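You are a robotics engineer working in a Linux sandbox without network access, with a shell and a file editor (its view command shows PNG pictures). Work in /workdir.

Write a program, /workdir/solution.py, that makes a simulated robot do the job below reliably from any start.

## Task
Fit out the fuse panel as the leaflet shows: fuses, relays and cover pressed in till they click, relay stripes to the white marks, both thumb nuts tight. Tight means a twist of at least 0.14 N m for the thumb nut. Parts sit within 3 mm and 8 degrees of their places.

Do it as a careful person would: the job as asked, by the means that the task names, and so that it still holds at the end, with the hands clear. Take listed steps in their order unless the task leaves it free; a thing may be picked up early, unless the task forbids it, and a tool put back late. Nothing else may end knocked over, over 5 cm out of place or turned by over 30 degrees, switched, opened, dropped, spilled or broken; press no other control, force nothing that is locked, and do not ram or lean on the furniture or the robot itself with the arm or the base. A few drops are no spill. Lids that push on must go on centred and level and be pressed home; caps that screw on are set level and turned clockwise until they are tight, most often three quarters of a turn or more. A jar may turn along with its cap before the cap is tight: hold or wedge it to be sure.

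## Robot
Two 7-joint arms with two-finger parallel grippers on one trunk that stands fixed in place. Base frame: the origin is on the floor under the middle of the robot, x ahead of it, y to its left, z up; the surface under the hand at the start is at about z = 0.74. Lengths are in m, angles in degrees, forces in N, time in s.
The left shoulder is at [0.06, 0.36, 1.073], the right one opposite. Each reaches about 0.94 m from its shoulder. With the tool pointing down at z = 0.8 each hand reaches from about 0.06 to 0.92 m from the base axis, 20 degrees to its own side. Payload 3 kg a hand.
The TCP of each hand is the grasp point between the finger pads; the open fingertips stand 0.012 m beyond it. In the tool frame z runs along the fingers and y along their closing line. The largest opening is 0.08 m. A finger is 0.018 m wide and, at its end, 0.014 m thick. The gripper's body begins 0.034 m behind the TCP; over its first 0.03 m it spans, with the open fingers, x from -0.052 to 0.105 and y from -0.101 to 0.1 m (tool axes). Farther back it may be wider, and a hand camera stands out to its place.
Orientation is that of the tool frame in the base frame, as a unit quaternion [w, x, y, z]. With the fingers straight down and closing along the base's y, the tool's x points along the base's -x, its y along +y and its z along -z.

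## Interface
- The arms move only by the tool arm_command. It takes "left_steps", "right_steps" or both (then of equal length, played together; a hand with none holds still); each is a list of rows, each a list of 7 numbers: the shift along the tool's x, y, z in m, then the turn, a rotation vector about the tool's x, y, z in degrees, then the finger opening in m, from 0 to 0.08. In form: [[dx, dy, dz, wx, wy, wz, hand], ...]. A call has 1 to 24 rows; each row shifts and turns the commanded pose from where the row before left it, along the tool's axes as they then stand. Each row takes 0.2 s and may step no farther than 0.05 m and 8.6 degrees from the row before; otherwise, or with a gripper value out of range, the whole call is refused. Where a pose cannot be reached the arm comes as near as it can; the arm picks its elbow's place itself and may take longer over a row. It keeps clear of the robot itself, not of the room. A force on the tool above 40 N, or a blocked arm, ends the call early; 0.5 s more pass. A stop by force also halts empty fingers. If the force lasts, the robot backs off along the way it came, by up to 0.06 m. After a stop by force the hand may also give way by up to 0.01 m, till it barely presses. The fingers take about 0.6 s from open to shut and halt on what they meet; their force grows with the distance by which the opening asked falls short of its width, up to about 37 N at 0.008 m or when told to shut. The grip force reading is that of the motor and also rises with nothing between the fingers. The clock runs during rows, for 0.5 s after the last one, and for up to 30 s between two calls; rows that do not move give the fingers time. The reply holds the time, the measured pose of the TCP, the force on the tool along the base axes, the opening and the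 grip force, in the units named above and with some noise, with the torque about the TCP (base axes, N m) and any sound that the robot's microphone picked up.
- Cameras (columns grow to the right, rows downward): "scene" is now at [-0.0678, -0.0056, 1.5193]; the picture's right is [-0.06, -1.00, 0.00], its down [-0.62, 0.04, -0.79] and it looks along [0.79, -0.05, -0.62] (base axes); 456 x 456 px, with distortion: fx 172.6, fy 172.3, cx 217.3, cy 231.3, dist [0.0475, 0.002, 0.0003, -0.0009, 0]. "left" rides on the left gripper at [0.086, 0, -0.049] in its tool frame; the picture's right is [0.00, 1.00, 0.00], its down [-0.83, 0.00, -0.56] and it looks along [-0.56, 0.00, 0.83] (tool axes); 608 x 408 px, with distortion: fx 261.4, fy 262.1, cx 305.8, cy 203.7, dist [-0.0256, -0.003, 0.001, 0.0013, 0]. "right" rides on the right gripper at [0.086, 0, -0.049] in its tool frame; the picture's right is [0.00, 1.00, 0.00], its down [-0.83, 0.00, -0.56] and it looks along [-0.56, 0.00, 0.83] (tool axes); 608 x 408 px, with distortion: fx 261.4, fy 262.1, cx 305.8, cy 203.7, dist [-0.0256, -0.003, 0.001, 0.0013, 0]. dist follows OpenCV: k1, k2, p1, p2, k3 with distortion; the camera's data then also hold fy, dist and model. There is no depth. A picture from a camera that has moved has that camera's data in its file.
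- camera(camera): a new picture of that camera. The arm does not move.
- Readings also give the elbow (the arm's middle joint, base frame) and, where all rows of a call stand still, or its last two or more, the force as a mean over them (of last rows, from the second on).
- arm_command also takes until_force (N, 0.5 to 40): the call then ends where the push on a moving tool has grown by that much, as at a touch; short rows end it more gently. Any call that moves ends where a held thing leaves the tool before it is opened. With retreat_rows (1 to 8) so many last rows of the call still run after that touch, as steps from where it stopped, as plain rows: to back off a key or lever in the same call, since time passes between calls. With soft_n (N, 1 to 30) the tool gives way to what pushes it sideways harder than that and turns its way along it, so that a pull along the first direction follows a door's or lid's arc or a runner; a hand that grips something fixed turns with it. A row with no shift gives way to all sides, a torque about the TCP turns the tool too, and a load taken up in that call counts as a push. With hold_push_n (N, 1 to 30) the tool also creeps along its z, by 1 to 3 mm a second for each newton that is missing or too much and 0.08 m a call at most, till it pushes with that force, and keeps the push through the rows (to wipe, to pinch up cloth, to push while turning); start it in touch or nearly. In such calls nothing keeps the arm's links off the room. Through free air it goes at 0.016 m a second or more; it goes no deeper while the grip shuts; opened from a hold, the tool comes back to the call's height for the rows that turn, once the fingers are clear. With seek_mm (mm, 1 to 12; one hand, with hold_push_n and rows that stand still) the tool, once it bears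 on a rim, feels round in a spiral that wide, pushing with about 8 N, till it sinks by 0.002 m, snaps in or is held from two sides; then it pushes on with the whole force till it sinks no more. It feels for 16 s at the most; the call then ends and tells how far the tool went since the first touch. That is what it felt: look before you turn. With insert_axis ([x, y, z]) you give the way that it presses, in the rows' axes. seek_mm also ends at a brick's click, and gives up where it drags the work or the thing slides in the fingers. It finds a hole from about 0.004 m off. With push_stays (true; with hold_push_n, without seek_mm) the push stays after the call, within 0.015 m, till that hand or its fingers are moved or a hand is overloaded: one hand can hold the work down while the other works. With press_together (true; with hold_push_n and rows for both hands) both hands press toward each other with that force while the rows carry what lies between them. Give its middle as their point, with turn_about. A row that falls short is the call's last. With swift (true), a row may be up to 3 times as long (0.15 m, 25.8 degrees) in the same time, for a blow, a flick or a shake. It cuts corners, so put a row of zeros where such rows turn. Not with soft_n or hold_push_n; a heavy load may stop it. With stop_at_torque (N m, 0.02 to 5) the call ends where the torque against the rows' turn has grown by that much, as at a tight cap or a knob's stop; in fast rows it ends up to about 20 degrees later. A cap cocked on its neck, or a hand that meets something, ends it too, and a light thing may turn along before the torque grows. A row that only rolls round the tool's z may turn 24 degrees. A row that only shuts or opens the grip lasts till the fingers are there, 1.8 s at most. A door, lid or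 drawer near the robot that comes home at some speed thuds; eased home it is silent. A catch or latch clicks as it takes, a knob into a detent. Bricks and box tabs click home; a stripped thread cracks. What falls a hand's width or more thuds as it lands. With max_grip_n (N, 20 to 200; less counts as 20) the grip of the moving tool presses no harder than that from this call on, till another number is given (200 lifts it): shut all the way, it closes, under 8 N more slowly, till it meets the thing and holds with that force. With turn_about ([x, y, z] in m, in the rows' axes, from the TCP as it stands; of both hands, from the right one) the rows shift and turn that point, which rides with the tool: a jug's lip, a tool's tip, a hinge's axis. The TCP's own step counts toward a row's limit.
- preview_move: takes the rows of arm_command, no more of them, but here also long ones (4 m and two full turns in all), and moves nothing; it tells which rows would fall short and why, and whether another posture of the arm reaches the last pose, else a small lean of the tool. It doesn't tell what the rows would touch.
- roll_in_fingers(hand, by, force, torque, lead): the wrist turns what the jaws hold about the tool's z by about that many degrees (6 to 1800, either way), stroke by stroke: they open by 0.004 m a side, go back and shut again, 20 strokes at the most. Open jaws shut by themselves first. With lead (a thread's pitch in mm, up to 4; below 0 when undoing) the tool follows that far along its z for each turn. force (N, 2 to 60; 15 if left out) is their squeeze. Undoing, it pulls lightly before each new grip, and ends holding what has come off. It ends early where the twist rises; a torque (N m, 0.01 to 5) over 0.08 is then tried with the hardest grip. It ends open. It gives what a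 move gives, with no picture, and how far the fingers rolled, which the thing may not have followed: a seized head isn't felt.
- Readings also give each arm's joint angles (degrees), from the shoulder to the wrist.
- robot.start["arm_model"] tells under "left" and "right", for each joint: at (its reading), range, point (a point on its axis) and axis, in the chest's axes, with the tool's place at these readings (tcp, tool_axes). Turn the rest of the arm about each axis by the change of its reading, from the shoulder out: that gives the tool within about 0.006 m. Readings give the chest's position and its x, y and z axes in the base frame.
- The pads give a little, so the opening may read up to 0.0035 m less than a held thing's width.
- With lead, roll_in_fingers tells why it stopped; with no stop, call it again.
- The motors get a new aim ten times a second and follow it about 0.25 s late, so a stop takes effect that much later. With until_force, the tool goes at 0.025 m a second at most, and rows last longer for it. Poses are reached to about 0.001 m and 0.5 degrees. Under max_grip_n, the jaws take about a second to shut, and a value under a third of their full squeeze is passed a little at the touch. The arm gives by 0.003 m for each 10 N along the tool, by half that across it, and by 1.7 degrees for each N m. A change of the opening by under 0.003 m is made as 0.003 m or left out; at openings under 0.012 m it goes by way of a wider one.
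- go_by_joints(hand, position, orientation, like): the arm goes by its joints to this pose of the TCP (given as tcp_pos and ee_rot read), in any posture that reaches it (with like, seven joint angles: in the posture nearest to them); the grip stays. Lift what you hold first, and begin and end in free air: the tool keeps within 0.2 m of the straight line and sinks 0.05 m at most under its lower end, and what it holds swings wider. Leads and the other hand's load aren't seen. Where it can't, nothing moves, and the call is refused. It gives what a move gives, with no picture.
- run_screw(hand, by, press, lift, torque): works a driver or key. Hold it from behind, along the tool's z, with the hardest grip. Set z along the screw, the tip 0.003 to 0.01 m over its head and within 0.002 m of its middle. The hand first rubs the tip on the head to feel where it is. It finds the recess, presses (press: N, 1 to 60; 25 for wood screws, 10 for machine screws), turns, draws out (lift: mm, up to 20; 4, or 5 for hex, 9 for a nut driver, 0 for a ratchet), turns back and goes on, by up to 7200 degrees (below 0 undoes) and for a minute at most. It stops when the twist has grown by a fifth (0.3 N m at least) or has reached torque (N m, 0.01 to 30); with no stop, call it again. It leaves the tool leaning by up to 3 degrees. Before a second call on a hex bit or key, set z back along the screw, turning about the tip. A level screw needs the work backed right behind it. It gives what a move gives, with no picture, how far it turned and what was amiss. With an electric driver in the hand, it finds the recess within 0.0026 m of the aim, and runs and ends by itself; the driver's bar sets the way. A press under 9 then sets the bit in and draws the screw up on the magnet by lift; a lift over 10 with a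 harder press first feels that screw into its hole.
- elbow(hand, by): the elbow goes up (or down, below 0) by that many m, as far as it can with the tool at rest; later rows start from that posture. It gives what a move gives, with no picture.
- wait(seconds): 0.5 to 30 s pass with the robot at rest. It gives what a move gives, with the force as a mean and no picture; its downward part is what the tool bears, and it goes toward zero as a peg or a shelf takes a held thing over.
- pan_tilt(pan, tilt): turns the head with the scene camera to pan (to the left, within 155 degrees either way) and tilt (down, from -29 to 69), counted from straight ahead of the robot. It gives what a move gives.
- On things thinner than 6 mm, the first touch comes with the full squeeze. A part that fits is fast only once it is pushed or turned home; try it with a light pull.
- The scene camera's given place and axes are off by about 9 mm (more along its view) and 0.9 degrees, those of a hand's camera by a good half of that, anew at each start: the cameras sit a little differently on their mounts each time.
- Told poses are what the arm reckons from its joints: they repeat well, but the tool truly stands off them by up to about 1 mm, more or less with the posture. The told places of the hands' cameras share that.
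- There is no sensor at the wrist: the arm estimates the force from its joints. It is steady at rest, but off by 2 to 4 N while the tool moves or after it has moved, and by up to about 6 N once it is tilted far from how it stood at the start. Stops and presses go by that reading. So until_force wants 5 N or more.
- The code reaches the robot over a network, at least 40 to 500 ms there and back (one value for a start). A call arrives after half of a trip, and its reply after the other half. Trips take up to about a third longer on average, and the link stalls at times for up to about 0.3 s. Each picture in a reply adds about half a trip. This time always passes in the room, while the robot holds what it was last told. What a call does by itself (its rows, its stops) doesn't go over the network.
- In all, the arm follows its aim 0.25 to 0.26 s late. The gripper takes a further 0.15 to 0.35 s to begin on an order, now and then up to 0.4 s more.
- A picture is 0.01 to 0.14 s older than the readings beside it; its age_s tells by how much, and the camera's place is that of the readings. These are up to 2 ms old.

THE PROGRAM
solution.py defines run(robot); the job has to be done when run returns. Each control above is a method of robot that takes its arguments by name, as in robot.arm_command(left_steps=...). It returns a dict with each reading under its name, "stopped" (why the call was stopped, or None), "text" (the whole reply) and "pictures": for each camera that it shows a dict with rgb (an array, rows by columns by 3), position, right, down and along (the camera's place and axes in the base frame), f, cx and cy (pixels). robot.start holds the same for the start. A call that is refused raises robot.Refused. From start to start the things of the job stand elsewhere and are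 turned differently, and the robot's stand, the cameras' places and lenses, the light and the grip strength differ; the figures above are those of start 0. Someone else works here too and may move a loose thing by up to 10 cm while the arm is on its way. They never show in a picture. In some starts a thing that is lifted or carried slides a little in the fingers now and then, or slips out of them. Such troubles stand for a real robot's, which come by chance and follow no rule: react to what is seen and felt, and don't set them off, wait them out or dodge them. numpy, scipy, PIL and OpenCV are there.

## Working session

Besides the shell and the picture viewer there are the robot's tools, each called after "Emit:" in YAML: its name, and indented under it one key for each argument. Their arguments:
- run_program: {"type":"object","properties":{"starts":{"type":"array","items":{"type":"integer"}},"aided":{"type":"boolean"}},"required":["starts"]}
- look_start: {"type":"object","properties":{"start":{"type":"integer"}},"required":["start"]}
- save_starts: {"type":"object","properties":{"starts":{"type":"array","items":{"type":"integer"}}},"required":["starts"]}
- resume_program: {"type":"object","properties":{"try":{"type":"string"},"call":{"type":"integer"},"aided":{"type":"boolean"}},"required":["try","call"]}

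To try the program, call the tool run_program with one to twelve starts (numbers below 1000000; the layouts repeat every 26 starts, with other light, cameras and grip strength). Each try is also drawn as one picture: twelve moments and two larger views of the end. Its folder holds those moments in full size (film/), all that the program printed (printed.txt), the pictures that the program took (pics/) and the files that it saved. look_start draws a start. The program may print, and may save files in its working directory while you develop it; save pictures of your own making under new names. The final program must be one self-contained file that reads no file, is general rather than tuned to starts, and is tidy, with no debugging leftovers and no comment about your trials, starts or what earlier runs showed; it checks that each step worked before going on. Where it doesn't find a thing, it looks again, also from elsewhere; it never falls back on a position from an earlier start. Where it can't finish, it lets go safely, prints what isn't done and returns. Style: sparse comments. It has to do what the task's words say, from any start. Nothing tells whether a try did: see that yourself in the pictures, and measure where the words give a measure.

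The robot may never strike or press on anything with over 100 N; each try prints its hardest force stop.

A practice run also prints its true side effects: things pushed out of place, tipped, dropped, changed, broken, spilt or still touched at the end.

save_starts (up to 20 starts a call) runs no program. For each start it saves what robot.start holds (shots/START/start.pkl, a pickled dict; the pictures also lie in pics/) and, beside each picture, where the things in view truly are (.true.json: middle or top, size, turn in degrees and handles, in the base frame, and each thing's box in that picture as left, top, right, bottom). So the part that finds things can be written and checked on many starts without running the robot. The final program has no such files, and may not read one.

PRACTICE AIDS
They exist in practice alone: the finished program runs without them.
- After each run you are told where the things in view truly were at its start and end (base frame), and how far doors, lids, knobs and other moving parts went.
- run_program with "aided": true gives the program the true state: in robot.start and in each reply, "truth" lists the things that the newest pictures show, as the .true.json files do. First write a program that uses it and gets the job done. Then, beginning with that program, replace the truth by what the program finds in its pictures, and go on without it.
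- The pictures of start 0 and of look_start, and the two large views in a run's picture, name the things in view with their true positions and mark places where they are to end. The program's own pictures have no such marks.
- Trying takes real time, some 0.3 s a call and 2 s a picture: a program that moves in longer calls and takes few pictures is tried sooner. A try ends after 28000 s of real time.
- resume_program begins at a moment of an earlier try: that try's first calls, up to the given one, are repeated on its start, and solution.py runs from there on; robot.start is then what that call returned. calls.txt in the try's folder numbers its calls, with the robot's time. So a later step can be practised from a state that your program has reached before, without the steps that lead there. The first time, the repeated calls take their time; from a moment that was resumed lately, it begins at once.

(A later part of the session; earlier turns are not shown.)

```bash
cd /workdir; cat src/e_find.py
```

```text
# ---------------------------------------------------------------- finding parts

CUBE = frame(Rotation.create_group('O').as_matrix())
LYING, ON_EDGE, UPRIGHT = turn(Y, 90), turn(X, 90), turn(X, 180)
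LEVEL = np.array([0.01, 0.01, 0.004, 4, 4, 25])
RESTING = np.array([0.01, 0.01, 0.0003, 0.2, 0.2, 25])
FREE = np.array([0.01, 0.01, 0.01, 20, 20, 25])
STEADY = np.array([0.0005, 0.0003, 0.0005, 0.3, 0.5, 0.3])
SLIDING = np.array([0.005, 0.0003, 0.004, 0.4, 10, 0.4])
DOUBTFUL, LIKELY, SURE = 0.25, 0.4, 0.65


class Kind:
    """A sort of part.

    rests, yaws: the ways it can lie. twins: turns that leave its body looking alike.
    alike: turns that leave it fitting. downs: its axes that may point down when it is put aside.
    grips: frames with y along a line that the jaws can close on, and the half size of what they meet.
    """

    def __init__(self, name, shape, rests, yaws, twins, alike, downs, grips):
        self.name, self.family, self.shape = name, name.split()[-1], shape
        self.twins, self.alike = np.reshape(twins, (-1, 4, 4)), np.reshape(alike, (-1, 4, 4))
        self.downs, self.grips = np.array(downs), [(face, np.array(half)) for face, half in grips]
        self.body = Shape(shape.pieces[0], pitch=10 if self.family == 'cover' else 5)
        self.paint, self.half = shape.pieces[0].paint.split()[-1], shape.pieces[0].half
        self.rests = np.array([turn(Z, yaw) @ rest for rest in rests for yaw in yaws])
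        self.off_centre = -0.022 if self.family == 'cover' else 0  # keeps its end in the camera's view
        self.usual = {'fuse': 1.15, 'relay': 0.7, 'nut': 0.75}.get(self.family, 0.55)
        self.height = -carry(rests[0], shape.corners)[:, 2].min()


def plug_grips(shape):
    x, y, z = shape.pieces[0].half
    return [(np.eye(4), (x, y, z)), (turn(Z, 90), (y, x, z)), (ON_EDGE, (x, z, y))]


def fuse(colour):
    shape = fuse_shape('shaded ' + colour if 'shaded ' + colour in PAINTS else colour)
    return Kind(colour + ' fuse', shape, [LYING, ON_EDGE, UPRIGHT], range(0, 180, 30), turn(X, [0, 90, 180, 270]),
                turn(Z, [0, 180]), [X, -X],
                plug_grips(shape) + [(shift(5.9 * MM * Z) @ ON_EDGE, (0.0022, 0.0169, 0.0077))])


def relay(colour):
    shape = relay_shape('glossy black' if colour == 'black' else colour)
    kind = Kind(colour + ' relay', shape, [LYING, turn(Y, 65), turn(Y, 115)], np.arange(0, 180, 22.5), CUBE,
                np.eye(4), [X, -X, Y, -Y], plug_grips(shape))
    if colour == 'black':  # among dark things only its blades and stripe give it away
        shape.areas[shape.face_owner > 0] *= 3
        kind.body, kind.usual, kind.rests = shape, 1.0, np.vstack([kind.rests, turn(Z, 180) @ kind.rests])
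    return kind


FUSES = {colour: fuse(colour) for colour in ('green', 'yellow', 'orange', 'blue', 'red')}
RELAYS = {colour: relay(colour) for colour in ('black', 'blue', 'brown')}
THUMB_NUT = Kind('thumb nut', NUT, [UPRIGHT, LYING, turn(Y, 45)], range(0, 360, 30), turn(X, [0, 180]),
                 turn(Z, np.arange(0, 360, 20)), [Z],
                 [(turn(Z, yaw), (0.006, 0.0102, 0.0045)) for yaw in range(0, 180, 20)]
                 + [(shift(2 * MM * Z) @ ON_EDGE, (0.006, 0.0065, 0.006))])
THUMB_NUT.body = NUT
MAIN_LINK = Kind('copper link', LINK, [UPRIGHT], [0], np.eye(4), turn(Z, [0, 180]), [Z],
                 [(np.eye(4), LINK.pieces[0].half)])
FUSE_COVER = Kind('fuse cover', COVER, [UPRIGHT], [0], np.eye(4), turn(Z, [0, 180]), [Z],
                  [(np.eye(4), COVER.pieces[0].half)])


class Part:
    """A part on the table; or, with the width that it is gripped by, in the frame of the tool that holds it."""

    def __init__(self, kind, pose, merit=0.0, width=0.0):
        self.kind, self.pose, self.merit, self.width = kind, pose, merit, width

    @property
    def boxes(self):
        return self.kind.shape.boxes.at(self.pose)

    def clashes(self, boxes):
        """Whether its core reaches into the boxes."""
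        return boxes.clearance(carry(self.pose, grid(*[[-0.6, 0, 0.6]] * 3) * self.kind.half)).min() < -MM


def best_views(views, point, screens, count=4):
    ring = point + grid([-0.008, 0.008], [-0.008, 0.008], [0.003])
    worth = [view.sees(ring, screens).mean() ** 2 * unit(spot(view.pose) - point)[2] / view.grain(point)
             for view in views]
    return [views[i] for i in np.argsort(worth)[::-1][:count] if worth[i] > 0.25 * max(worth)]


def focus(views, kind, paint, point, floor, screens):
    """The point near this one at which the paint gathers in all the views."""
    points = grid(point[0] + span(0.015, 0.003), point[1] + span(0.015, 0.003),
                  np.arange(floor + kind.height, max(floor + kind.height + 0.031, point[2] + 0.006), 0.003))
    ball = grid(*[span(0.0081, 0.004)] * 2, [0])
    ball = ball[length(ball) < 0.01]
    agreement = -2 * (points[:, 2] - floor) - 0.5 * ramp(screens.clearance(points) / kind.half.min(), 0.8, 0)
    for view in views:
        cloud = points[:, None] + 1.4 * ball @ view.pose[:3, :3].T
        agreement += view.paint(paint, cloud).mean(1) / len(views)
    return points[agreement.argmax()]


def laid_flat(poses, shape, floor):
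    """The poses tipped onto their lowest face and set on the floor."""
    axes = poses[np.arange(len(poses)), :3, np.abs(poses[:, 2, :3]).argmax(1)]
    lean = np.cross(axes * np.sign(axes[:, 2:]), Z)
    poses = frame((spin(unit(lean) * np.arcsin(length(lean))[:, None]) @ poses)[:, :3, :3], spot(poses))
    return shift((floor - carry(poses, shape.corners)[..., 2].min(1))[:, None] * Z) @ poses


def refine(views, kind, poses, slack, screens, floor):
    """Fit the body, then choose between the turns that leave it looking alike and fit the whole."""
    def fitted(shape, poses, reaches, count):
        if slack is RESTING:
            poses = laid_flat(poses, shape, floor)
        poses = poses[np.argsort(-rate(views, shape, poses, screens))[:count]]
        poses = align(views, shape, poses, slack, np.array(reaches) * MM, screens, floor=floor)
        merits = rate(views, shape, poses, screens)
        return Part(kind, poses[merits.argmax()], merits.max() / kind.usual)

    return fitted(kind.shape, fitted(kind.body, poses, [5, 4, 3, 2, 1.5], 6).pose @ kind.twins, [3, 2, 1.5, 1], 5)


def identify(views, kind, guess, floor, screens):
    """The part of this kind that best explains the views near the guessed pose."""
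    screens = screens.near(spot(guess), 0.12)
    views = best_views(views, spot(guess), screens)
    if not views:
        return Part(kind, guess, -1)
    if kind.family in ('link', 'cover'):
        poses = shift(grid([-4, 0, 4], [-4, 0, 4], [0]) * MM) @ guess
    else:
        paints = {kind.paint, kind.shape.paints[0]}
        centres = [focus(views, kind, paint, spot(guess), floor, screens) for paint in paints]
        poses = np.vstack([*shift(np.unique(centres, axis=0))[:, None] @ kind.rests, guess[None]])
    poses = align(views, kind.body, poses, LEVEL, np.array([6, 5, 4]) * MM, screens, floor=floor)
    poses = poses[np.argsort(-rate(views, kind.body, poses, screens))[:6]]
    flat = refine(views, kind, poses, RESTING, screens, floor)
    leaning = refine(views, kind, poses, FREE, screens, floor)
    propped = screens.clearance(carry(leaning.pose, kind.shape.points)).min() < 3 * MM
    leaning.merit -= 0.08 if propped else 0.22
    return max(flat, leaning, key=lambda part: part.merit)


def follow(view, part, screens, handicap):
    """The part as one more view shows it, at the height it is known to have; None if it has left its place."""
    shape, screens = part.kind.shape, screens.near(spot(part.pose), 0.12)
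    pose = align([view], shape, part.pose, [0.002, 0.002, 0.0003, 1, 1, 2], np.array([2.5, 2, 1.5, 1]) * MM, screens)
    merit = rate([view], shape, pose, screens)[0] / part.kind.usual + handicap
    shown = view.sees(carry(part.pose, shape.face_points), screens).mean()
    return Part(part.kind, pose[0], merit) if merit > 0.3 * part.merit * shown - 0.05 else None


def find_held(view, load, trust):
    """The load's pose in the tool's frame; it counts as having slid if that fits the view better by the trust."""
    def fitted(poses, slack, reaches):
        return align([view], shape, poses, slack, np.array(reaches) * MM, axes=view.tool)

    shape, expected = load.kind.shape, view.tool @ load.pose
    slid = view.tool @ shift(grid([-5, 0, 5], [0], [-4, 0, 4]) * MM) @ load.pose
    slid = fitted(slid, SLIDING, [3, 2.5, 2, 1.5])
    slid = slid[np.argsort(-rate([view], shape, slid))[:2]]
    if load.kind.family == 'relay':
        slid = np.vstack([slid[0] @ CUBE, slid[1] @ turn(Z, [0, 90, 180, 270])])
    poses = np.vstack([fitted(expected, STEADY, [2.5, 2, 1.5, 1, 0.7]), fitted(slid, SLIDING, [1.5, 1, 0.7, 0.7])])
    merits = rate([view], shape, poses) / load.kind.usual
    merits[1:] -= trust + 0.008 * np.minimum(degrees_from(poses[1:, :3, 2] @ expected[:3, 2]), 15)
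    return Part(load.kind, inverse(view.tool) @ poses[merits.argmax()], merits.max(), load.width)


def brightness(views, points):
    seen = np.array([view.frames(points) for view in views])
    light = np.array([view.sample(view.hsv(), points)[..., 2] for view in views])
    return ((light * seen).sum(0) + 0.07) / (seen.sum(0) + 0.1)


def find_leaflet(views, panel):
    """By its two dark drawings, then by where its print lies still between the views."""
    patches = [grid([0], np.r_[-178:-90:20], [30, 45, 60]), grid([0], np.r_[-35:50:20], [30, 45, 60]),
               np.vstack([grid([0], [-198, -78, -62, 72], [25, 45, 65]), grid([0], np.r_[-180:50:40], [9])])]
    poses = panel @ shift(grid(0.23 + span(0.1, 0.007), span(0.3, 0.007), [0]))
    levels = [brightness(views, carry(poses @ SLOPE, patch * MM)).mean(1) for patch in patches]
    steps = grid(span(0.018, 0.002), [0], span(8, 1))
    poses = poses[(levels[2] - np.maximum(*levels[:2])).argmax()] @ shift(steps * X) @ turn(Z, steps[:, 2])
    points = carry(poses @ SLOPE, grid([0], np.r_[-195:195:5], np.r_[15:150:6]) * MM)
    prints = np.array([view.sample(view.rgb[..., 1] - cv2.blur(view.rgb[..., 1], (15, 15)), points)
                       * view.frames(points) for view in views])
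    pose = poses[((prints.sum(0) ** 2).sum(1) / (prints ** 2).sum((0, 2))).argmax()]
    spots = grid([0], np.r_[-202:74:2], np.r_[15:80:3]) * MM
    ink = ramp(brightness(views, carry(pose @ SLOPE, spots)), 0.6, 0.4) + 1e-9
    return pose @ shift(np.clip(ink @ spots[:, 1] / ink.sum() + 0.0685, -0.008, 0.008) * Y)


class Bench:
    """What is known of the things on the table."""

    def __init__(self, panel, table):
        self.panel, self.table = panel, table
        self.stands, self.rest, self.leaflet = Boxes(), Boxes(), Boxes()
        self.loose, self.fitted = [], []

    def supports(self):
        return sum((part.boxes for part in self.fitted), (PANEL.boxes + LOOM).at(self.panel) + self.stands)

    def fixtures(self):
        return Boxes() if self.panel is None else self.supports() + self.leaflet

    def obstacles(self, without=None):
        return sum((part.boxes for part in self.loose if part is not without), self.fixtures())

    def floor(self, point):
        """Height of the table, or of the top of the panel or link rest if the point is well over that."""
        ledges = boxes_of(PANEL.pieces[:2]).at(self.panel) + self.rest
        over = (np.abs(carry(ledges.back, point)) < ledges.halves[:, 0] - 0.004)[:, :2].all(1)
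        return (spot(ledges.poses)[over, 2] + ledges.halves[over, 0, 2]).max(initial=self.table)

    def raised(self, part):
        return self.floor(spot(part.pose)) > self.table

    def handicap(self, part):
        """The merit that a black or clear part loses by lying on the dark panel."""
        return self.raised(part) * {'black': 0.2, 'glass': 0.6 * bool(self.fitted)}.get(part.kind.paint, 0)

    def identify(self, views, kind, guess):
        fixtures = self.fixtures()
        part = identify(views, kind, guess, self.floor(spot(guess)), fixtures)
        centre, solids = spot(part.pose), boxes_of([PANEL.pieces[0], PANEL.pieces[-1]]).at(self.panel)
        props = sum((other.boxes for other in self.loose if other.kind is not kind), self.supports())
        afloat = centre[2] > self.table + 0.03 and props.clearance(centre) > 0.03
        buried = kind is not FUSE_COVER and (fixtures.clearance(centre) < -2 * MM
                                             or any(part.clashes(other.boxes) for other in self.fitted))
        if (afloat or buried or part.clashes(self.stands)
                or (solids + self.leaflet).clearance(spot(part.boxes.poses)).min() < -2.5 * MM):
            part.merit = -1
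        if kind.family == 'fuse' and (kind.paint != 'red' or LOOM.at(self.panel).clearance(centre) > 0.012):
            part.merit /= 0.65 + 0.35 * ramp(abs(part.pose[2, 0]), 0.2, 0.7)  # on its edge or end it shows less
        part.merit += self.handicap(part)
        if boxes_of([p for p in PANEL.pieces if p.paint == kind.paint]).at(self.panel).clearance(centre) < 0.012:
            part.merit -= 0.45
        return part

    def find_stands(self, views):
        overhead, self.stands = Overhead(views, self.table), Boxes()
        self.leaflet = LEAFLET.at(find_leaflet(views, self.panel))
        for shape in (FUSE_RACK, RELAY_RACK, LINK_REST):
            pose, _ = overhead.locate(shape.pieces[:1], 0, range(-90, 90, 5), self.fixtures())
            pose = align(best_views(views, spot(pose) + 0.02 * Z, Boxes()), shape, pose,
                         [0.01, 0.01, 1e-4, 0.01, 0.01, 5], np.array([6, 4, 2, 2]) * MM)[0]
            self.stands += shape.boxes.at(pose)
        self.rest = LINK_REST.boxes.at(pose)

    def search(self, views, overhead, kind, count, fixtures):
        """Whatever might be a part of this kind."""
        parts = []
        if kind is FUSE_COVER:
            for height in (0.025, 0.025, 0.06):
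                guess = overhead.locate(COVER.pieces, height - 0.02, range(-90, 90, 5), fixtures)[0]
                parts.append(self.identify(views, kind, guess @ shift(0.015 * Z) @ UPRIGHT))
                fixtures += COVER.boxes.at(guess)
            return parts
        if kind is MAIN_LINK:
            guesses = [overhead.locate(LINK.pieces[:1], height, range(-90, 90, 8), rim=0.007)[0]
                       for height in (0.0155, 0.0015, 0.031)]
        else:
            decoys = sum(part.kind.paint == kind.paint for part in self.fitted)
            levels = [(0.008, 4), (0.028, 2), (0.048, 1 + decoys)] + [(0.064, decoys)] * bool(self.fitted)
            guesses = [shift(point) for height, spare in levels
                       for point in overhead.blobs(kind.paint, height, fixtures)[:count + spare]]
        for guess in guesses:
            if all(length((spot(guess) - spot(part.pose))[:2]) > 0.02 for part in parts if part.merit > 0.7):
                parts.append(self.identify(views, kind, guess @ UPRIGHT))
        return parts

    def take_stock(self, views, wanted):
        """Find the wanted parts afresh; where two are seen in one place, the surer one counts."""
        overhead, fixtures = Overhead(views, self.table, self.leaflet), self.fixtures()
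        found = [part for kind, count in collections.Counter(wanted).items()
                 for part in self.search(views, overhead, kind, count, fixtures)]
        found += [Part(part.kind, part.pose, min(part.merit, LIKELY)) for part in self.loose]
        self.loose = []
        for part in sorted(found, key=lambda part: -part.merit):
            if part.merit > DOUBTFUL and not any(part.clashes(other.boxes) for other in self.loose):
                if part.merit > SURE or len(self.of_kind(part.kind)) < wanted.count(part.kind):
                    self.loose.append(part)

    def known(self, part):
        return any(part.clashes(other.boxes) for other in self.loose if other.merit > SURE)

    def forget(self, part):
        self.loose = [other for other in self.loose if other is not part]

    def of_kind(self, kind):
        return [part for part in self.loose if part.kind is kind]
```

```bash
cd /workdir; cat src/f_plan.py
```

```text
# ---------------------------------------------------------------- planning

class Seat:
    """A part's place on the panel: x, y, z of its body's middle, and its yaw.

    Heights over that: entry, where it first can touch the panel; mouth, below which it has found its way
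    in; proud, where the hand may let go. play: how far off it may be offered. All in mm.
    """

    def __init__(self, name, kind, place, yaw, entry, mouth, proud, play):
        self.name, self.kind = name, kind
        self.pose = shift(np.multiply(place, MM)) @ turn(Z, yaw) @ UPRIGHT
        self.entry, self.mouth, self.proud, self.play = entry * MM, mouth * MM, proud * MM, play * MM

    def bears(self, pose):
        """Whether a part at this pose in the panel's frame stands in the seat or in its mouth."""
        x, y, z = spot(pose) - spot(self.pose)
        sideways, upward = {'link': (2 * MM, 2.5 * MM), 'nut': (3.5 * MM, 13 * MM)}.get(self.kind.family, (0.01, 0.014))
        angle = apart(pose, self.pose @ self.kind.alike)[1].min()
        return np.hypot(x, y) < sideways and -0.01 < z < upward and angle < 15


# In the leaflet's order.
SEATS = [
    *[Seat(f'{colour} relay {i + 1}', RELAYS[colour], (*RELAY_SOCKETS[i], 44), 90, 10, 9.6, 0, 2)
      for i, colour in enumerate(('black', 'blue', 'black', 'brown'))],
    *[Seat(f'{colour} fuse {i + 1}', FUSES[colour], (*FUSE_SLOTS[i], 44.5), 90, 10.5, 10.8, 0, 2.3)
      for i, colour in enumerate(('green', 'yellow', 'orange', 'yellow', 'blue', 'green', 'red', 'yellow'))],
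    Seat('main link', MAIN_LINK, (*np.mean(STUDS, 0), 30.5), 0, 11, 7.8, 5, 1.4),
    *[Seat(f'thumb nut {i + 1}', THUMB_NUT, (*stud, 40.5), 0, 8, 10, 5, 1.4) for i, stud in enumerate(STUDS)],
    Seat('fuse cover', FUSE_COVER, (0, 0, 41), 90, 35, 4.8, 0, 2.3)]

BODY_CLOUD = np.vstack([HAND.skin(0.016), WRIST.skin(0.06)])
PAD = grid(np.r_[-7.5:8:3], [0], np.r_[-4.5:12:1]) * MM
LEANS = np.vstack([downward(0, np.arange(-42, 21, 2)), downward() @ turn(X, [-22, -11, 11, 22])])
HOVER = 0.045
EASY_GRIP, HOPELESS = 1.8, -20
Grasp = collections.namedtuple('Grasp', 'score arm tool opening load grip askew')


def finger_cloud(opening):
    return np.vstack([finger_boxes(opening).skin(0.01), finger_tips(opening).skin(0.0036)])


def grasps(part, face, half, askew):
    """Tool poses that put the pads on a pair of the part's faces."""
    target, tools = part.pose @ face, []
    line = target[:3, 1]
    lines = [line, unit(line * [1, 1, 0])][:1 + (abs(line[2]) > 0.08)]
    offsets = {'nut': [0], 'link': [0, 8, -8], 'cover': [22, -22, 60, -60]}.get(
        part.kind.family, [0, 5, -5] if askew else [0, 2.5, -2.5, 5, -5, 8.5, -8.5, 10.5, -10.5])
    bites = [-4, 2, 5, 9.3] if askew else [-12, -9, -6, -3, 0, 2, 4, 5.5, 7, 8.2, 9.3]
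    if part.kind is MAIN_LINK:
        bites = [5.5, 9.3]
    if askew:
        skews = span(45, 15) if part.kind.family in ('fuse', 'relay') else [0]
        lines = [(turn(Z, heading(line) + skew) @ turn(Y, slant))[:3, 0] for skew, slant in grid(skews, [0, -7, 7])]
    for closing in [side * line for line in lines for side in (1, -1)]:
        down = unit(closing * closing[2] - Z)
        base = frame(np.c_[np.cross(closing, down), closing, down], spot(target))
        local = inverse(base) @ target
        square = (np.degrees(np.arctan2(local[2, 0], local[0, 0])) + 45) % 90 - 45
        pitches = [square] + [pitch for pitch in range(-40, 21, 10) if abs(pitch - square) > 4]
        pitch, along, bite = grid([-42, -30, -15, 0, 14, 23] if askew else pitches, offsets, bites).T
        depth = (8 - bite) * MM - np.abs(local[2, :3]) @ half
        tools.append(base @ shift(np.c_[along * MM, 0 * along, depth]) @ turn(Y, -pitch) @ shift(-8 * MM * Z))
    return np.vstack(tools)


def kept_above(tools, floor, opening):
    """The tool poses with their fingertips raised to the floor, each only once."""
    sunk = np.maximum(floor - carry(tools, finger_tips(opening).corners().reshape(-1, 3))[..., 2].min(1), 0)
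    down = unit(tools[:, :3, 1] * tools[:, 2:3, 1] - Z)
    tools = shift(sunk[:, None] * down / down[:, 2:]) @ tools
    return tools[np.unique(np.round(tools[:, :3] * [50, 50, 50, 1000]).reshape(-1, 12), True, axis=0)[1]]


def pad_areas(tools, target, half):
    """In mm2, how much of the box's faces the worse-placed pad meets."""
    margins = half - np.abs(carry(inverse(target) @ tools[:, None], PAD + np.reshape([1, -1], (2, 1, 1)) * half[1] * Y))
    return 3 * (ramp(margins[..., 0], -MM, MM) * ramp(margins[..., 2], -MM, MM)).sum(2).min(1)


def end_on(held):
    """Whether a pad bears on the end that goes in; blades can bite into it and cling."""
    return np.abs(held[..., 1, 2]) > 0.5


def squared(held, face):
    """The part's pose in the tool's frame once the jaws have centred it."""
    target = held @ face
    line = target[:3, 1] * np.sign(target[1, 1])
    return frame((spin(np.cross(line, Y)) @ target)[:3, :3], spot(target) * [1, 0, 1]) @ inverse(face)


def best_lean(kind, held):
    """For loads: how far they are left from lying properly, in degrees, and the lean of the tool for that."""
    misfit = degrees_from(-((LEANS[:, None] @ held)[..., 2, :3] @ kind.downs.T).min(-1))
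    return misfit.min(0), LEANS[misfit.argmin(0)]


def handover(load, margin=0.0):
    """The taking hand's pose in the giving hand's frame, to hold the load by its head; None if it can't."""
    kind, axis = load.kind, load.pose[:3, 2]
    angle = degrees_from(axis[2])
    if angle < 84 or abs(axis[1]) > 0.15 or (axis[0] < 0 and angle < 170) or kind is MAIN_LINK:
        return None
    across = unit(np.cross(axis, Y))
    head = frame(np.c_[across, np.cross(axis, across), axis], spot(load.pose) - kind.half[2] * axis)
    if kind is THUMB_NUT:
        return head @ turn(Z, 90) @ shift(-2 * MM * Z) if angle > 170 else None
    if kind.family != 'relay' and abs(load.pose[1, 1]) < 0.9:
        return None
    takers = head @ shift(-np.outer([3, 4, 5], Z) * MM) @ turn(Y, -max(98 - angle, 0))
    gaps = (finger_boxes(load.width) + finger_tips(load.width)).gaps(takers, finger_cloud(load.width + 0.006))
    return takers[np.argmax(gaps > min(2 * MM, gaps.max() - 1e-6))] if gaps.max() > 1.2 * MM + margin else None


class Planner:
    def __init__(self, bench, arms):
        self.bench, self.arms = bench, arms

    def room(self, tools, opening, without=None, load=None):
        """For each tool pose, the least gap between the hand, with its load, and the things on the table."""
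        obstacles, table = self.bench.obstacles(without), self.bench.table
        fingers = finger_cloud(opening)
        if load is not None:
            fingers = np.vstack([fingers, load.boxes.skin(0.015)])
        lowest = [carry(tools, cloud)[..., 2].min(1) - table for cloud in (fingers, BODY_CLOUD)]
        return np.min([obstacles.gaps(tools, fingers, 0.03), obstacles.gaps(tools, BODY_CLOUD, 0.035) - 4 * MM,
                       np.maximum(5 * lowest[0], lowest[0]), lowest[1] - 3 * MM], 0)

    def seating(self, arm, load, seat, margin=-1.5 * MM):
        """The load's pose at its seat, turned to suit the arm; None if this grip can't put it there."""
        kind = load.kind
        if degrees_from(load.pose[2, 2]) > (4 if kind is THUMB_NUT else 16):
            return None
        if abs(spot(load.pose)[0] - kind.off_centre) > 0.012 or kind.family == 'fuse' and abs(load.pose[1, 1]) < 0.9:
            return None
        places = self.bench.panel @ seat.pose @ kind.alike
        tools = shift(seat.proud * Z) @ places @ inverse(load.pose)
        postures, strain = arm.chain.solve(tools)
        if kind is THUMB_NUT:
            strain += [0.05 * abs(arm.free_roll(posture)[0] - 10) for posture in postures]
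        strain[np.minimum(self.room(tools, load.width), self.room(tools, load.width + 0.008)) < margin] = np.inf
        best = strain.argmin()
        return places[best] if np.isfinite(strain[best]) else None

    def stance(self, seat):
        """An arm and the pose in which it would hold a part in the seat."""
        kind, place = seat.kind, self.bench.panel @ seat.pose
        load = Part(kind, shift([kind.off_centre, 0, kind.half[2] + 3 * MM]), width=2 * kind.half[1])
        for arm in sorted(self.arms, key=lambda arm: -arm.sign * spot(place)[1]):
            if (seating := self.seating(arm, load, seat, -np.inf)) is not None:
                return arm, seating @ inverse(load.pose)
        raise Setback('it is out of reach')

    def can_finish(self, arm, load, seat):
        """Whether the load can go to its seat from this grip, at once or by way of the other hand."""
        if self.seating(arm, load, seat, -0.3 * MM) is not None:
            return True
        taker = handover(load)
        other = self.arms[arm is self.arms[0]]
        return taker is not None and self.seating(
            other, Part(load.kind, inverse(taker) @ load.pose, width=load.width), seat) is not None

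    def assess(self, part, grip, tools, failed, askew):
        """Those of the tool poses that will do for this grip, as grasps for either arm."""
        kind, (face, half), options = part.kind, grip, []
        floor = self.bench.table - 0.5 * MM if kind is MAIN_LINK else self.bench.floor(spot(part.pose)) + 1.8 * MM
        tools = kept_above(tools, floor, 2 * half[1] + 0.014)
        areas, held = pad_areas(tools, part.pose @ face, half), inverse(tools) @ part.pose
        x, y, z = np.moveaxis(np.abs(carry(held, kind.shape.boxes.skin(0.004))), -1, 0)
        widths = np.where(kind is THUMB_NUT, 2 * half[1], 2 * (y * (x < 0.011) * (z < 0.0126)).max(1))
        skews = degrees_from(np.abs((held @ face)[:, 1, 1]))
        keep = (areas > 16) & (widths < 2 * half[1] + (5 + 0.7 * skews) * MM)
        tools, areas, held, widths, skews = (a[keep] for a in (tools, areas, held, widths, skews))
        rooms = np.empty((3, len(tools)))
        for width in np.unique(np.round(widths, 3)):
            alike = np.round(widths, 3) == width
            rooms[:, alike] = [self.room(tools[alike], width + 2 * gap, part) / MM for gap in (0.007, 0.003, 0)]
        rooms = np.minimum(rooms[:2], rooms[2])
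        usable = np.flatnonzero(rooms.max(0) > np.clip(rooms.max(initial=-99) - 1.5, -9, -3))
        if not len(usable):
            return options
        ease = 0.4 * np.minimum(rooms, 4) + np.minimum(rooms, 0) + [[0.6], [0]]
        scores = (ease.max(0) + 0.6 * np.log2(np.minimum(areas, 160) / 25) - degrees_from(-tools[:, 2, 2]) / 40
                  - skews / 40 - 15 * np.abs(spot(held)[:, 0] - kind.off_centre) - best_lean(kind, held)[0] / 25
                  - end_on(held) * (0.6 + 0.7 * spot(face).any()))
        for pose in failed:
            distance, angle = apart(tools, pose)
            scores -= 1.5 * (distance < 0.02) * (angle < 25)
        _, first, group = np.unique(np.round(8 * tools[usable, :3, 1:3]).reshape(-1, 6), True, True, axis=0)
        for arm in self.arms:
            totals = scores[usable] - 0.4 * arm.chain.solve(tools[usable[first]])[1][group.ravel()]
            for i in np.argsort(-totals)[:min(np.isfinite(totals).sum(), 600)]:
                total, i = totals[i], usable[i]
                load = Part(kind, held[i], width=widths[i]) if askew else Part(
                    kind, squared(held[i], face), width=2 * half[1])
                options.append(Grasp(total, arm, tools[i], widths[i] + (0.014, 0.006)[ease[:, i].argmax()], load,
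                                     grip, askew))
        return options

    def options(self, part, failed, askew):
        """Ways to pick the part up, square to its faces or askew; the best first."""
        options = [option for grip in part.kind.grips if abs((part.pose @ grip[0])[2, 1]) < 0.6
                   for option in self.assess(part, grip, grasps(part, *grip, askew), failed, askew)]
        return sorted(options, key=lambda option: -option.score)

    def varied(self, part, options, failed):
        """The grasps together with chance variants of the best ones; the best first."""
        chance, tip = np.random.default_rng(0), shift(0.01 * Z)
        for spread in (1, 0.6, 0.4):
            options = sorted(options, key=lambda option: -option.score)
            for grip in part.kind.grips:
                leaders = [option for option in options if option.grip is grip][:16]
                if leaders and leaders[0].score > options[0].score - 2.5:
                    steps = spread * chance.normal(size=(250, 6)) * [0.0025, 0.001, 0.0015, 0.05, 0.06, 0.1]
                    tools = np.resize([option.tool for option in leaders], (250, 4, 4)) @ tip
                    tools = tools @ shift(steps[:, :3]) @ spin(steps[:, 3:]) @ inverse(tip)
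                    options += self.assess(part, grip, tools, failed, True)
        return sorted(options, key=lambda option: -option.score)

    @staticmethod
    def reachable(grasp):
        return np.isfinite(grasp.arm.chain.solve(np.array([grasp.tool @ shift(-HOVER * Z), grasp.tool]))[1]).all()

    def grasp(self, part, seat=None, failed=()):
        """The best way to pick the part up, if possible one that leads on to the seat; None if there is none."""
        square = self.options(part, failed, False)
        best = next(filter(self.reachable, square[:60]), None)
        if best is None or best.score < EASY_GRIP:
            best = next(filter(self.reachable, self.varied(
                part, square + self.options(part, failed, True), failed)[:100]), best)
        onward = (option for option in square if seat and best and option.score > best.score - 2.2
                  and (option.load.pose[2, 2] > 0.95 or handover(option.load, 2 * MM) is not None))
        return next((option for option in itertools.islice(onward, 40)
                     if self.reachable(option) and self.can_finish(option.arm, option.load, seat)), best)

    def grip_ease(self, part):
        grasp = self.grasp(part)
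        return min(grasp.score, EASY_GRIP) if grasp else HOPELESS

    def crowded(self, part):
        """Whether the parts that go in before it would leave too little room to pick this one up."""
        bench = copy.copy(self.bench)
        turn_comes = max(i for i, seat in enumerate(SEATS) if seat.kind is part.kind)
        bench.fitted = [Part(seat.kind, bench.panel @ seat.pose) for seat in SEATS[:turn_comes]]
        if all(other.boxes.clearance(spot(part.pose)) > 0.125 for other in bench.fitted):
            return False
        later = Planner(bench, self.arms).grip_ease(part)
        return later < 0 or later < self.grip_ease(part) - 0.5

    def blocker(self, part):
        """A loose neighbour that is in the way of gripping the part and can be moved."""
        bench, ease = copy.copy(self.bench), self.grip_ease(part)
        for other in self.bench.loose:
            if other is not part and other.kind is not MAIN_LINK and other.boxes.clearance(spot(part.pose)) < 0.11:
                bench.loose = [thing for thing in self.bench.loose if thing is not other]
                if min(Planner(bench, self.arms).grip_ease(part), self.grip_ease(other)) > ease + 0.8:
                    return other

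    def slide(self, part, ease, failed=()):
        """A free way along the table that leaves the part easier to grip, with an arm and a fingertip hold for it."""
        obstacles, cloud, bench = self.bench.obstacles(part), part.boxes.skin(0.005), copy.copy(self.bench)
        bench.loose = [other for other in bench.loose if other is not part]
        paths = shift(turn(Z, np.arange(0, 360, 15))[:, None, :3, 0] * np.arange(0, 0.081, 0.005)[:, None])
        gaps = obstacles.gaps(paths.reshape(-1, 4, 4), cloud).reshape(paths.shape[:2])
        free = np.minimum.accumulate(gaps, 1) > min(gaps[0, 0], 0) - 2.5 * MM
        ways, gaps = (a[:, 3::2][free[:, 3::2]] for a in (spot(paths), gaps))
        promise = gaps - 0.1 * length(ways) - 0.4 * np.maximum(length((spot(part.pose) + ways)[:, :2]) - 0.8, 0)
        holds, tried, best = self.fingertip_holds(part), [], None
        for way in ways[np.argsort(-promise)]:
            if any(unit(way) @ unit(other) > 0.8 for other in failed) or any(length(way - w) < 0.009 for w in tried):
                continue
            for arm, tool in holds:
                moved = shift(np.outer([0.5, 1], way)) @ tool
                if self.room(moved, 0, part).min() > 0 and np.isfinite(arm.chain.solve(moved)[1]).all():
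                    tried.append(way)
                    new_ease = Planner(bench, self.arms).grip_ease(Part(part.kind, shift(way) @ part.pose))
                    if new_ease > ease + 0.8 or ease < -5 and best is None:
                        ease, best = new_ease - 0.6, (way, arm, tool)
                    break
            if len(tried) == 10 or ease > EASY_GRIP - 0.8:
                break
        return best

    def fingertip_holds(self, part):
        """Arms and poses in which their shut fingertips bear on the part's top; the best first."""
        up = np.abs(part.pose[2, :3]).argmax()
        top = spot(part.pose) + part.pose[:3, up] * np.sign(part.pose[2, up]) * part.kind.half[up]
        yaw, pitch, roll = grid(range(0, 360, 15), [0, -15, 15, -30, 30, -42], span(30.5, 15)).T
        tools = downward(yaw, pitch) @ turn(X, roll)
        tips = carry(tools, finger_tips(0).corners().reshape(-1, 3))
        lowest = tips[..., 2:] < tips[..., 2:].min(1, keepdims=True) + 0.5 * MM
        tools = shift(top - (tips * lowest).sum(1) / lowest.sum(1)) @ tools
        room = self.room(tools, 0, part)
        tools, room, holds = tools[room > 0], room[room > 0], []
        for arm in self.arms * bool(len(tools)):
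            strain = np.maximum(*(arm.chain.solve(shift(height * Z) @ tools)[1] for height in (-0.005, HOVER)))
            costs = 0.4 * strain + degrees_from(-tools[:, 2, 2]) / 40 - np.minimum(room / MM, 6) / 3
            holds += [(cost, arm, tool) for cost, tool in zip(costs, tools) if np.isfinite(cost)]
        return [hold[1:] for hold in sorted(holds, key=lambda hold: hold[0])[:60]]

    def siding(self, arm, failed):
        """A tool pose that puts the load down in the clear, lying the way that is easiest to take up."""
        load = arm.load
        lean = best_lean(load.kind, load.pose[None])[1][0]
        cloud = load.boxes.skin(0.015)
        lowest = carry(lean, np.vstack([cloud, finger_cloud(load.width + 0.02), BODY_CLOUD]))[:, 2].min()
        x, y, yaw = grid(np.r_[0.40:0.55:0.02], span(0.4, 0.02), range(0, 360, 30)).T
        tools = shift(np.c_[x, y, 0 * x + self.bench.table + MM - lowest]) @ turn(Z, yaw) @ lean
        costs = 4 * np.hypot(3 * (x - 0.46), y) - 60 * self.bench.obstacles().gaps(tools, cloud)
        costs += (tools @ load.pose)[:, 0, 2] + sum(10 * (apart(tools, pose)[0] < 0.07) for pose in failed)
        best = np.argsort(costs)
        tools, costs = (a[np.r_[best[:40], best[40:1000:16]]] for a in (tools, costs))
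        postures, strain = arm.chain.solve(tools)
        costs += 0.4 * strain + 10 * (self.room(tools, load.width + 0.02) < 0)
        return tools[costs.argmin()]

    def lookouts(self, point, distance):
        """An arm and two poses from which its camera sees the point well, from different sides."""
        yaw, pitch = grid(range(0, 360, 30), [0, -22, 12, 26]).T
        fixtures, best = self.bench.fixtures(), (np.inf, None, None)
        ring = point + grid([-0.015, 0.015], [-0.015, 0.015], [0.005])
        for arm in self.arms:
            tools = aimed(arm, point, distance, yaw, pitch)
            postures, strain = arm.chain.solve(tools)
            eyes = spot(tools @ arm.camera.mount)
            hidden = np.array([fixtures.hide(ring, eye).any(0).mean() for eye in eyes])
            costs = np.where(self.room(tools, 0.08) > 0.015, 0.5 * strain + np.abs(pitch) / 40 + 2 * hidden, np.inf)
            rays = unit(eyes - point)
            pairs = costs + costs[:, None] + np.abs(degrees_from(rays @ rays.T) - 55) / 10
            pairs += 0.02 * np.abs(postures - arm.joints).sum(1)[:, None]
            order = list(np.unravel_index(pairs.argmin(), pairs.shape))
            if pairs.min() < best[0]:
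                best = pairs.min(), arm, tools[order]
        if best[1] is None:
            raise Setback('it is out of reach')
        return best[1:]

    def clear_swing(self, arm, postures):
        """Whether the hand stays clear while the joints go evenly from each posture to the next."""
        path = np.vstack([np.linspace(a, b, int(np.abs(b - a).max() / 0.06) + 4)
                          for a, b in itertools.pairwise(postures)])
        return self.room(arm.chain.forward(path)[0], arm.width, load=arm.load).min() > 0.018


def aimed(arm, point, distance, yaw, pitch):
    """The tool pose that has the point in the middle of the camera's picture."""
    camera = downward(yaw, pitch) @ arm.camera.mount
    return shift(point - distance * camera[..., :3, 2] - spot(camera)) @ downward(yaw, pitch)
```

```bash
cd /workdir; sed -n 1,290p src/g_job.py
```

```text
# ---------------------------------------------------------------- the job

TABLE = 0.74
CRUISE = 0.88
FINGERTIP = 12.3 * MM
HOME = 2.5 * MM  # how far the top of a seated part may feel off its height
GIVE = 0.7 * MM  # of the arm, for each newton
NUT_WIDTH = 19.5 * MM
NUT_CORNERS = 0.85 * MM  # the jaws open by over this much on their way from its flats to its corners
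THREAD = 2200  # degrees that run a nut down its stud, with some to spare
MEETING = np.array([0.48, 0, 0.87])
# Camera shots for the left arm, mirrored for the right: x, y, distance, yaw, pitch.
WIDE_SHOTS = [[(0.54, 0.14, 0.36, 0, -20), (0.62, 0.42, 0.36, 0, -20), (0.76, 0.27, 0.33, -90, -25)],
              [(0.42, 0.12, 0.32, -40, -15), (0.50, 0.45, 0.34, 30, -15), (0.80, 0.42, 0.32, -20, -10)],
              [(0.40, 0.30, 0.34, -90, -25), (0.66, 0.55, 0.34, 60, -15), (0.78, 0.10, 0.32, -70, -20)]]
PANEL_SHOTS = [(0.26, -100, 8), (0.28, -150, -30), (0.26, 10, 8)]
NUDGES = np.array([(0, 0, 0), (1, 0, 0), (-1, 0, 0), (0, 0.6, 0), (0, -0.6, 0), (2, 0, 0), (-2, 0, 0),
                   (0.5, 0.6, 0), (-0.5, -0.6, 0), (0.5, -0.6, 0), (-0.5, 0.6, 0)])


class Job:
    def __init__(self, robot):
        state, self.sounds = dict(robot.start), set()
        self.arms = [Arm(robot, side, state, self.sounds) for side in ('left', 'right')]
        self.bench = Bench(None, TABLE)
        self.planner = Planner(self.bench, self.arms)
        self.todo, self.surveys = list(SEATS), 0
        self.failed_grips, self.failed_sidings, self.drags = [], [], []

    def other(self, arm):
        return self.arms[arm is self.arms[0]]

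    # -------- moving

    def travel(self, arm, goal):
        """Through free air, by way of greater heights and the parking place if need be."""
        def lifted(pose, level):
            return shift(max(level - spot(pose)[2], 0) * Z) @ pose

        distance, angle = apart(arm.pose, goal)
        if distance < 0.03 and angle < 12:
            return self.go(arm, goal)
        for start, end, detour in ((0, 0, 0), (CRUISE, 0, 0), (0, CRUISE, 0), (CRUISE, CRUISE, 0),
                                   (CRUISE, CRUISE + 0.06, 0), (CRUISE, CRUISE, 1), (CRUISE + 0.06, CRUISE + 0.06, 1)):
            first, stops = lifted(arm.pose, start), [self.parking(arm)] * detour + [lifted(goal, end)]
            postures, strain = arm.chain.solve(np.array(stops))
            setting_out = arm.chain.descend(first[None], arm.joints[None], 8)[0]
            if np.isfinite(strain).all() and self.planner.clear_swing(arm, np.vstack([setting_out, postures])):
                self.go(arm, first)
                if all(arm.swing(stop, posture) for stop, posture in zip(stops, postures)):
                    return self.go(arm, goal)
                self.check_load(arm)
                arm.chain.refused += [goal] * (detour and start > CRUISE)
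        raise Setback('no free way for the arm')

    def go(self, arm, goal):
        """Straight through free air; slowly and by feel if that is downward."""
        wary = {'until_force': 15} if spot(goal)[2] < arm.height - 5 * MM else {}
        stopped = apart(arm.pose, goal)[0] > 2 * MM and arm.move(goal, **wary)
        self.check_load(arm)
        if stopped:
            raise Setback('the hand met something on its way')

    def check_load(self, arm):
        if arm.load and not arm.holds():
            guess = arm.pose @ arm.load.pose
            guess[2, 3] = self.bench.floor(spot(guess)) + 0.028
            self.bench.loose.append(Part(arm.load.kind, guess))
            arm.load = None
            raise Setback('it slipped out of the fingers')

    @staticmethod
    def parking(arm):
        return shift([0.42, 0.42 * arm.sign, 1.02]) @ downward()

    def park(self, arm):
        if apart(arm.pose, self.parking(arm))[0] > 0.01:
            self.travel(arm, self.parking(arm))

    def bring(self, arm, goal):
        self.park(self.other(arm))
        self.travel(arm, goal)

    # -------- looking

    def shoot(self, shots):
        """Pictures from those of the shots (point, distance, yaw, pitch) that the arms can get to."""
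        views = []
        for arm in self.arms:
            for point, distance, yaw, pitch in shots(arm.sign):
                with contextlib.suppress(Setback):
                    self.bring(arm, aimed(arm, np.array(point), distance, yaw * arm.sign, pitch))
                    views.append(arm.look())
        return views

    def survey(self):
        """Look the table over, from other places each time, and take stock."""
        bench, shots = self.bench, WIDE_SHOTS[self.surveys % len(WIDE_SHOTS)]
        self.surveys += 1
        if bench.panel is not None and shots is not WIDE_SHOTS[0]:
            shots = shots + WIDE_SHOTS[0]
        for arm in self.arms:
            arm.grip(0.08)
        views = self.shoot(lambda side: [((x, y * side, TABLE), *rest) for x, y, *rest in shots])
        panel = bench.panel
        if panel is None:
            for arm in self.arms:
                arm.camera.balance(views)
            panel, clarity = Overhead(views, TABLE, cell=0.005).locate(PANEL_MARKS, 0, span(40, 2.5))
            if clarity < 0.2:
                raise Setback('the panel was not found')
        views += self.shoot(lambda side: [(carry(panel, [0.05, -0.03, 0.02]), *shot) for shot in PANEL_SHOTS])
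        if bench.panel is None:
            bench.panel = calibrate(views, panel)
            bench.table = bench.panel[2, 3]
        bench.find_stands(views)
        bench.take_stock(views, [seat.kind for seat in self.todo])

    def inspect(self, part):
        """A close look from two sides; the part as it is found there or nearby, else None."""
        bench, kind = self.bench, part.kind
        for _ in range(3):
            distance = 0.25 if kind is FUSE_COVER or part.merit == 0 else 0.175
            arm, poses = self.planner.lookouts(spot(part.pose), distance)
            views = []
            for pose in poses:
                self.bring(arm, pose)
                if arm.width < 0.07:
                    arm.grip(0.08)
                views.append(arm.look())
            bench.forget(part)
            seen = bench.identify(views, kind, part.pose)
            if part.merit >= LIKELY and apart(seen.pose, part.pose)[0] < 4 * MM:
                seen.merit += 0.2  # it bears out what was known
            if seen.merit < LIKELY or bench.known(seen):
                overhead = Overhead(views, bench.table, bench.leaflet, centre=spot(part.pose), half=(0.2, 0.2))
                things = bench.search(views, overhead, kind, 1, bench.fixtures())
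                seen = max((thing for thing in things if not bench.known(thing)), key=lambda thing: thing.merit,
                           default=seen)
                if seen.merit < LIKELY or bench.known(seen):
                    return None
            if part.merit and apart(seen.pose, part.pose)[0] < 0.025:
                bench.loose.append(seen)
                return seen
            part = seen

    def find(self, kind):
        """A part of the kind, first any that is on the panel or has got away; looks round if one is missing."""
        bench, needed = self.bench, sum(seat.kind is kind for seat in self.todo)
        for surveys in range(4):
            for part in sorted(bench.of_kind(kind), key=lambda p: (not bench.raised(p), p.merit > 0, -p.merit)):
                with contextlib.suppress(Setback):
                    if (surveys or len(bench.of_kind(kind)) >= needed) and (seen := self.inspect(part)):
                        return seen
            if surveys < 3:
                self.survey()
        raise Missing

    def measure(self, arm, trust=0.25):
        """See how the load sits in the fingers."""
        view = arm.look()
        self.check_load(arm)
        seen = find_held(view, arm.load, trust)
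        if seen.merit > 0.1:
            arm.load = seen
        return view

    # -------- handling

    def take(self, part, seat=None):
        """The arm that holds the part squarely; None if the part or a neighbour had to be moved first."""
        grasp = self.planner.grasp(part, seat, self.failed_grips)
        score = grasp.score if grasp else HOPELESS
        if score < 0 and (blocker := self.planner.blocker(part)):
            return self.put_aside(blocker)
        in_vain = [way for start, way in self.drags if length(start - spot(part.pose)) < 6 * MM]
        if score < 0.5 - 3 * len(in_vain) and (plan := self.planner.slide(part, score, in_vain)):
            return self.drag(part, *plan)
        if grasp is None:
            raise Setback('there is no room to grip it')
        arm = self.pick(part, grasp)
        return self.lay_down(arm) if grasp.askew else arm

    def drag(self, part, way, arm, tool):
        """Slide the part along under the fingertips."""
        self.drags.append((spot(part.pose), way))
        self.bring(arm, shift(HOVER * Z) @ tool)
        arm.grip(0)
        self.go(arm, shift(0.014 * Z) @ tool)
        arm.rise(-0.02, step=0.003, until_force=6)
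        arm.rise(-0.003)
        arm.move(shift(way) @ arm.pose, step=0.004, until_force=18)
        part.pose = shift((spot(arm.pose) - spot(tool)) * [1, 1, 0]) @ part.pose
        arm.rise(HOVER)

    def reach_down(self, arm, tool, part):
        """Fingers down around the part, a little to one side or another if they land on something."""
        asides = tool @ shift(np.array([X, -X, Y, -Y]) * 2.2 * MM)
        for goal in [tool, *asides[np.argsort(-self.planner.room(asides, arm.opening, part))[:3]]]:
            if goal is not tool:
                arm.move(goal @ shift((spot(inverse(goal) @ arm.pose)[2] - 0.005) * Z))
            if not arm.move(goal, step=0.004, until_force=8):
                arm.move(goal)
            if abs(spot(inverse(goal) @ arm.pose)[2]) < 3.5 * MM:
                return True
        return False

    def pick(self, part, grasp):
        bench, arm, tool = self.bench, grasp.arm, grasp.tool
        self.failed_grips.append(tool)
        self.bring(arm, tool @ shift(-HOVER * Z))
        arm.grip(grasp.opening)
        seen = follow(arm.look(), part, bench.fixtures(), bench.handicap(part))
        if seen is None:
            raise Setback('it has moved')
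        tool = shift(spot(seen.pose) - spot(part.pose)) @ tool
        self.go(arm, tool @ shift(-0.025 * Z))
        if not self.reach_down(arm, tool, part):
            self.go(arm, tool @ shift(-HOVER * Z))
            raise Setback('the fingers met something on their way down')
        held = shift((spot(inverse(arm.pose) @ tool)) * [1, 0, 1]) @ grasp.load.pose
        arm.grip(0, max_grip_n=20 if end_on(held) else 200)
        if not 0.6 * grasp.load.width < arm.width < grasp.load.width + 5 * MM:
            arm.grip(grasp.opening)
            self.go(arm, tool @ shift(-HOVER * Z))
            part.merit = 0
            raise Setback('the jaws missed it')
        bench.forget(part)
        arm.load = Part(part.kind, held, width=arm.width + MM)
        if arm.rise(0.014, step=0.004, until_force=25) and arm.holds():
            self.release(arm, grasp.opening - arm.width)
            raise Setback('it is stuck')
        self.go(arm, shift(0.02 * Z) @ arm.pose @ shift(-0.02 * Z))
        self.failed_grips.pop()
        return arm

    def release(self, arm, clearance, height=0.05):
        """Let go and draw back; the part counts as loose till it is known to be fitted."""
        load, arm.load = arm.load, None
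        part = Part(load.kind, arm.pose @ load.pose, SURE)
        self.bench.loose.append(part)
        arm.grip(load.width + clearance)
        arm.rise(height, step=0.015)
        return part

    def lay_down(self, arm):
        tool = self.planner.siding(arm, self.failed_sidings)
        self.failed_sidings.append(tool)
        self.bring(arm, shift(0.05 * Z) @ tool)
        self.go(arm, shift(0.012 * Z) @ tool)
        arm.move(tool, step=0.003, until_force=7)
        self.failed_sidings.pop()
        self.check_load(arm)
        self.release(arm, 0.02)

    def hand_over(self, giver):
        """The two hands meet in a V with the load at its foot; the other one takes the head."""
        taker, relative = self.other(giver), handover(giver.load)
        spread = degrees_from(relative[2, 2])
        stance = turn(X, -giver.sign * (spread / 2 - 4)) @ downward(-90 * giver.sign)
        self.bring(giver, shift(MEETING + (spread - 98) * 0.8 * MM * Z) @ stance)
        self.measure(giver)
        relative = handover(giver.load)
        if relative is None:
            return giver
        goal, load = giver.pose @ relative, giver.load
        taker.grip(load.width + 0.018)
        self.travel(taker, goal @ shift(-0.07 * Z))
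        try:
            self.go(taker, goal @ shift(-0.018 * Z))
            taker.move(goal, step=0.004, until_force=8)
            self.check_load(giver)
            if apart(taker.pose, goal)[0] > 3 * MM:
                raise Setback('the hands did not meet')
            held = inverse(taker.pose) @ giver.pose @ load.pose
            taker.grip(0, max_grip_n=200)
            if abs(taker.width + MM - load.width) > 4 * MM:
                raise Setback('the other hand missed it')
        except Setback:
            taker.grip(load.width + 0.018)
            taker.move(goal @ shift(-0.08 * Z))
            raise
        held[1, 3] = 0
        giver.load, taker.load = None, Part(load.kind, held, width=taker.width + MM)
        giver.grip(load.width + 0.016)
        giver.move(giver.pose @ shift(-0.08 * Z))
        self.park(giver)
        self.measure(taker)
```

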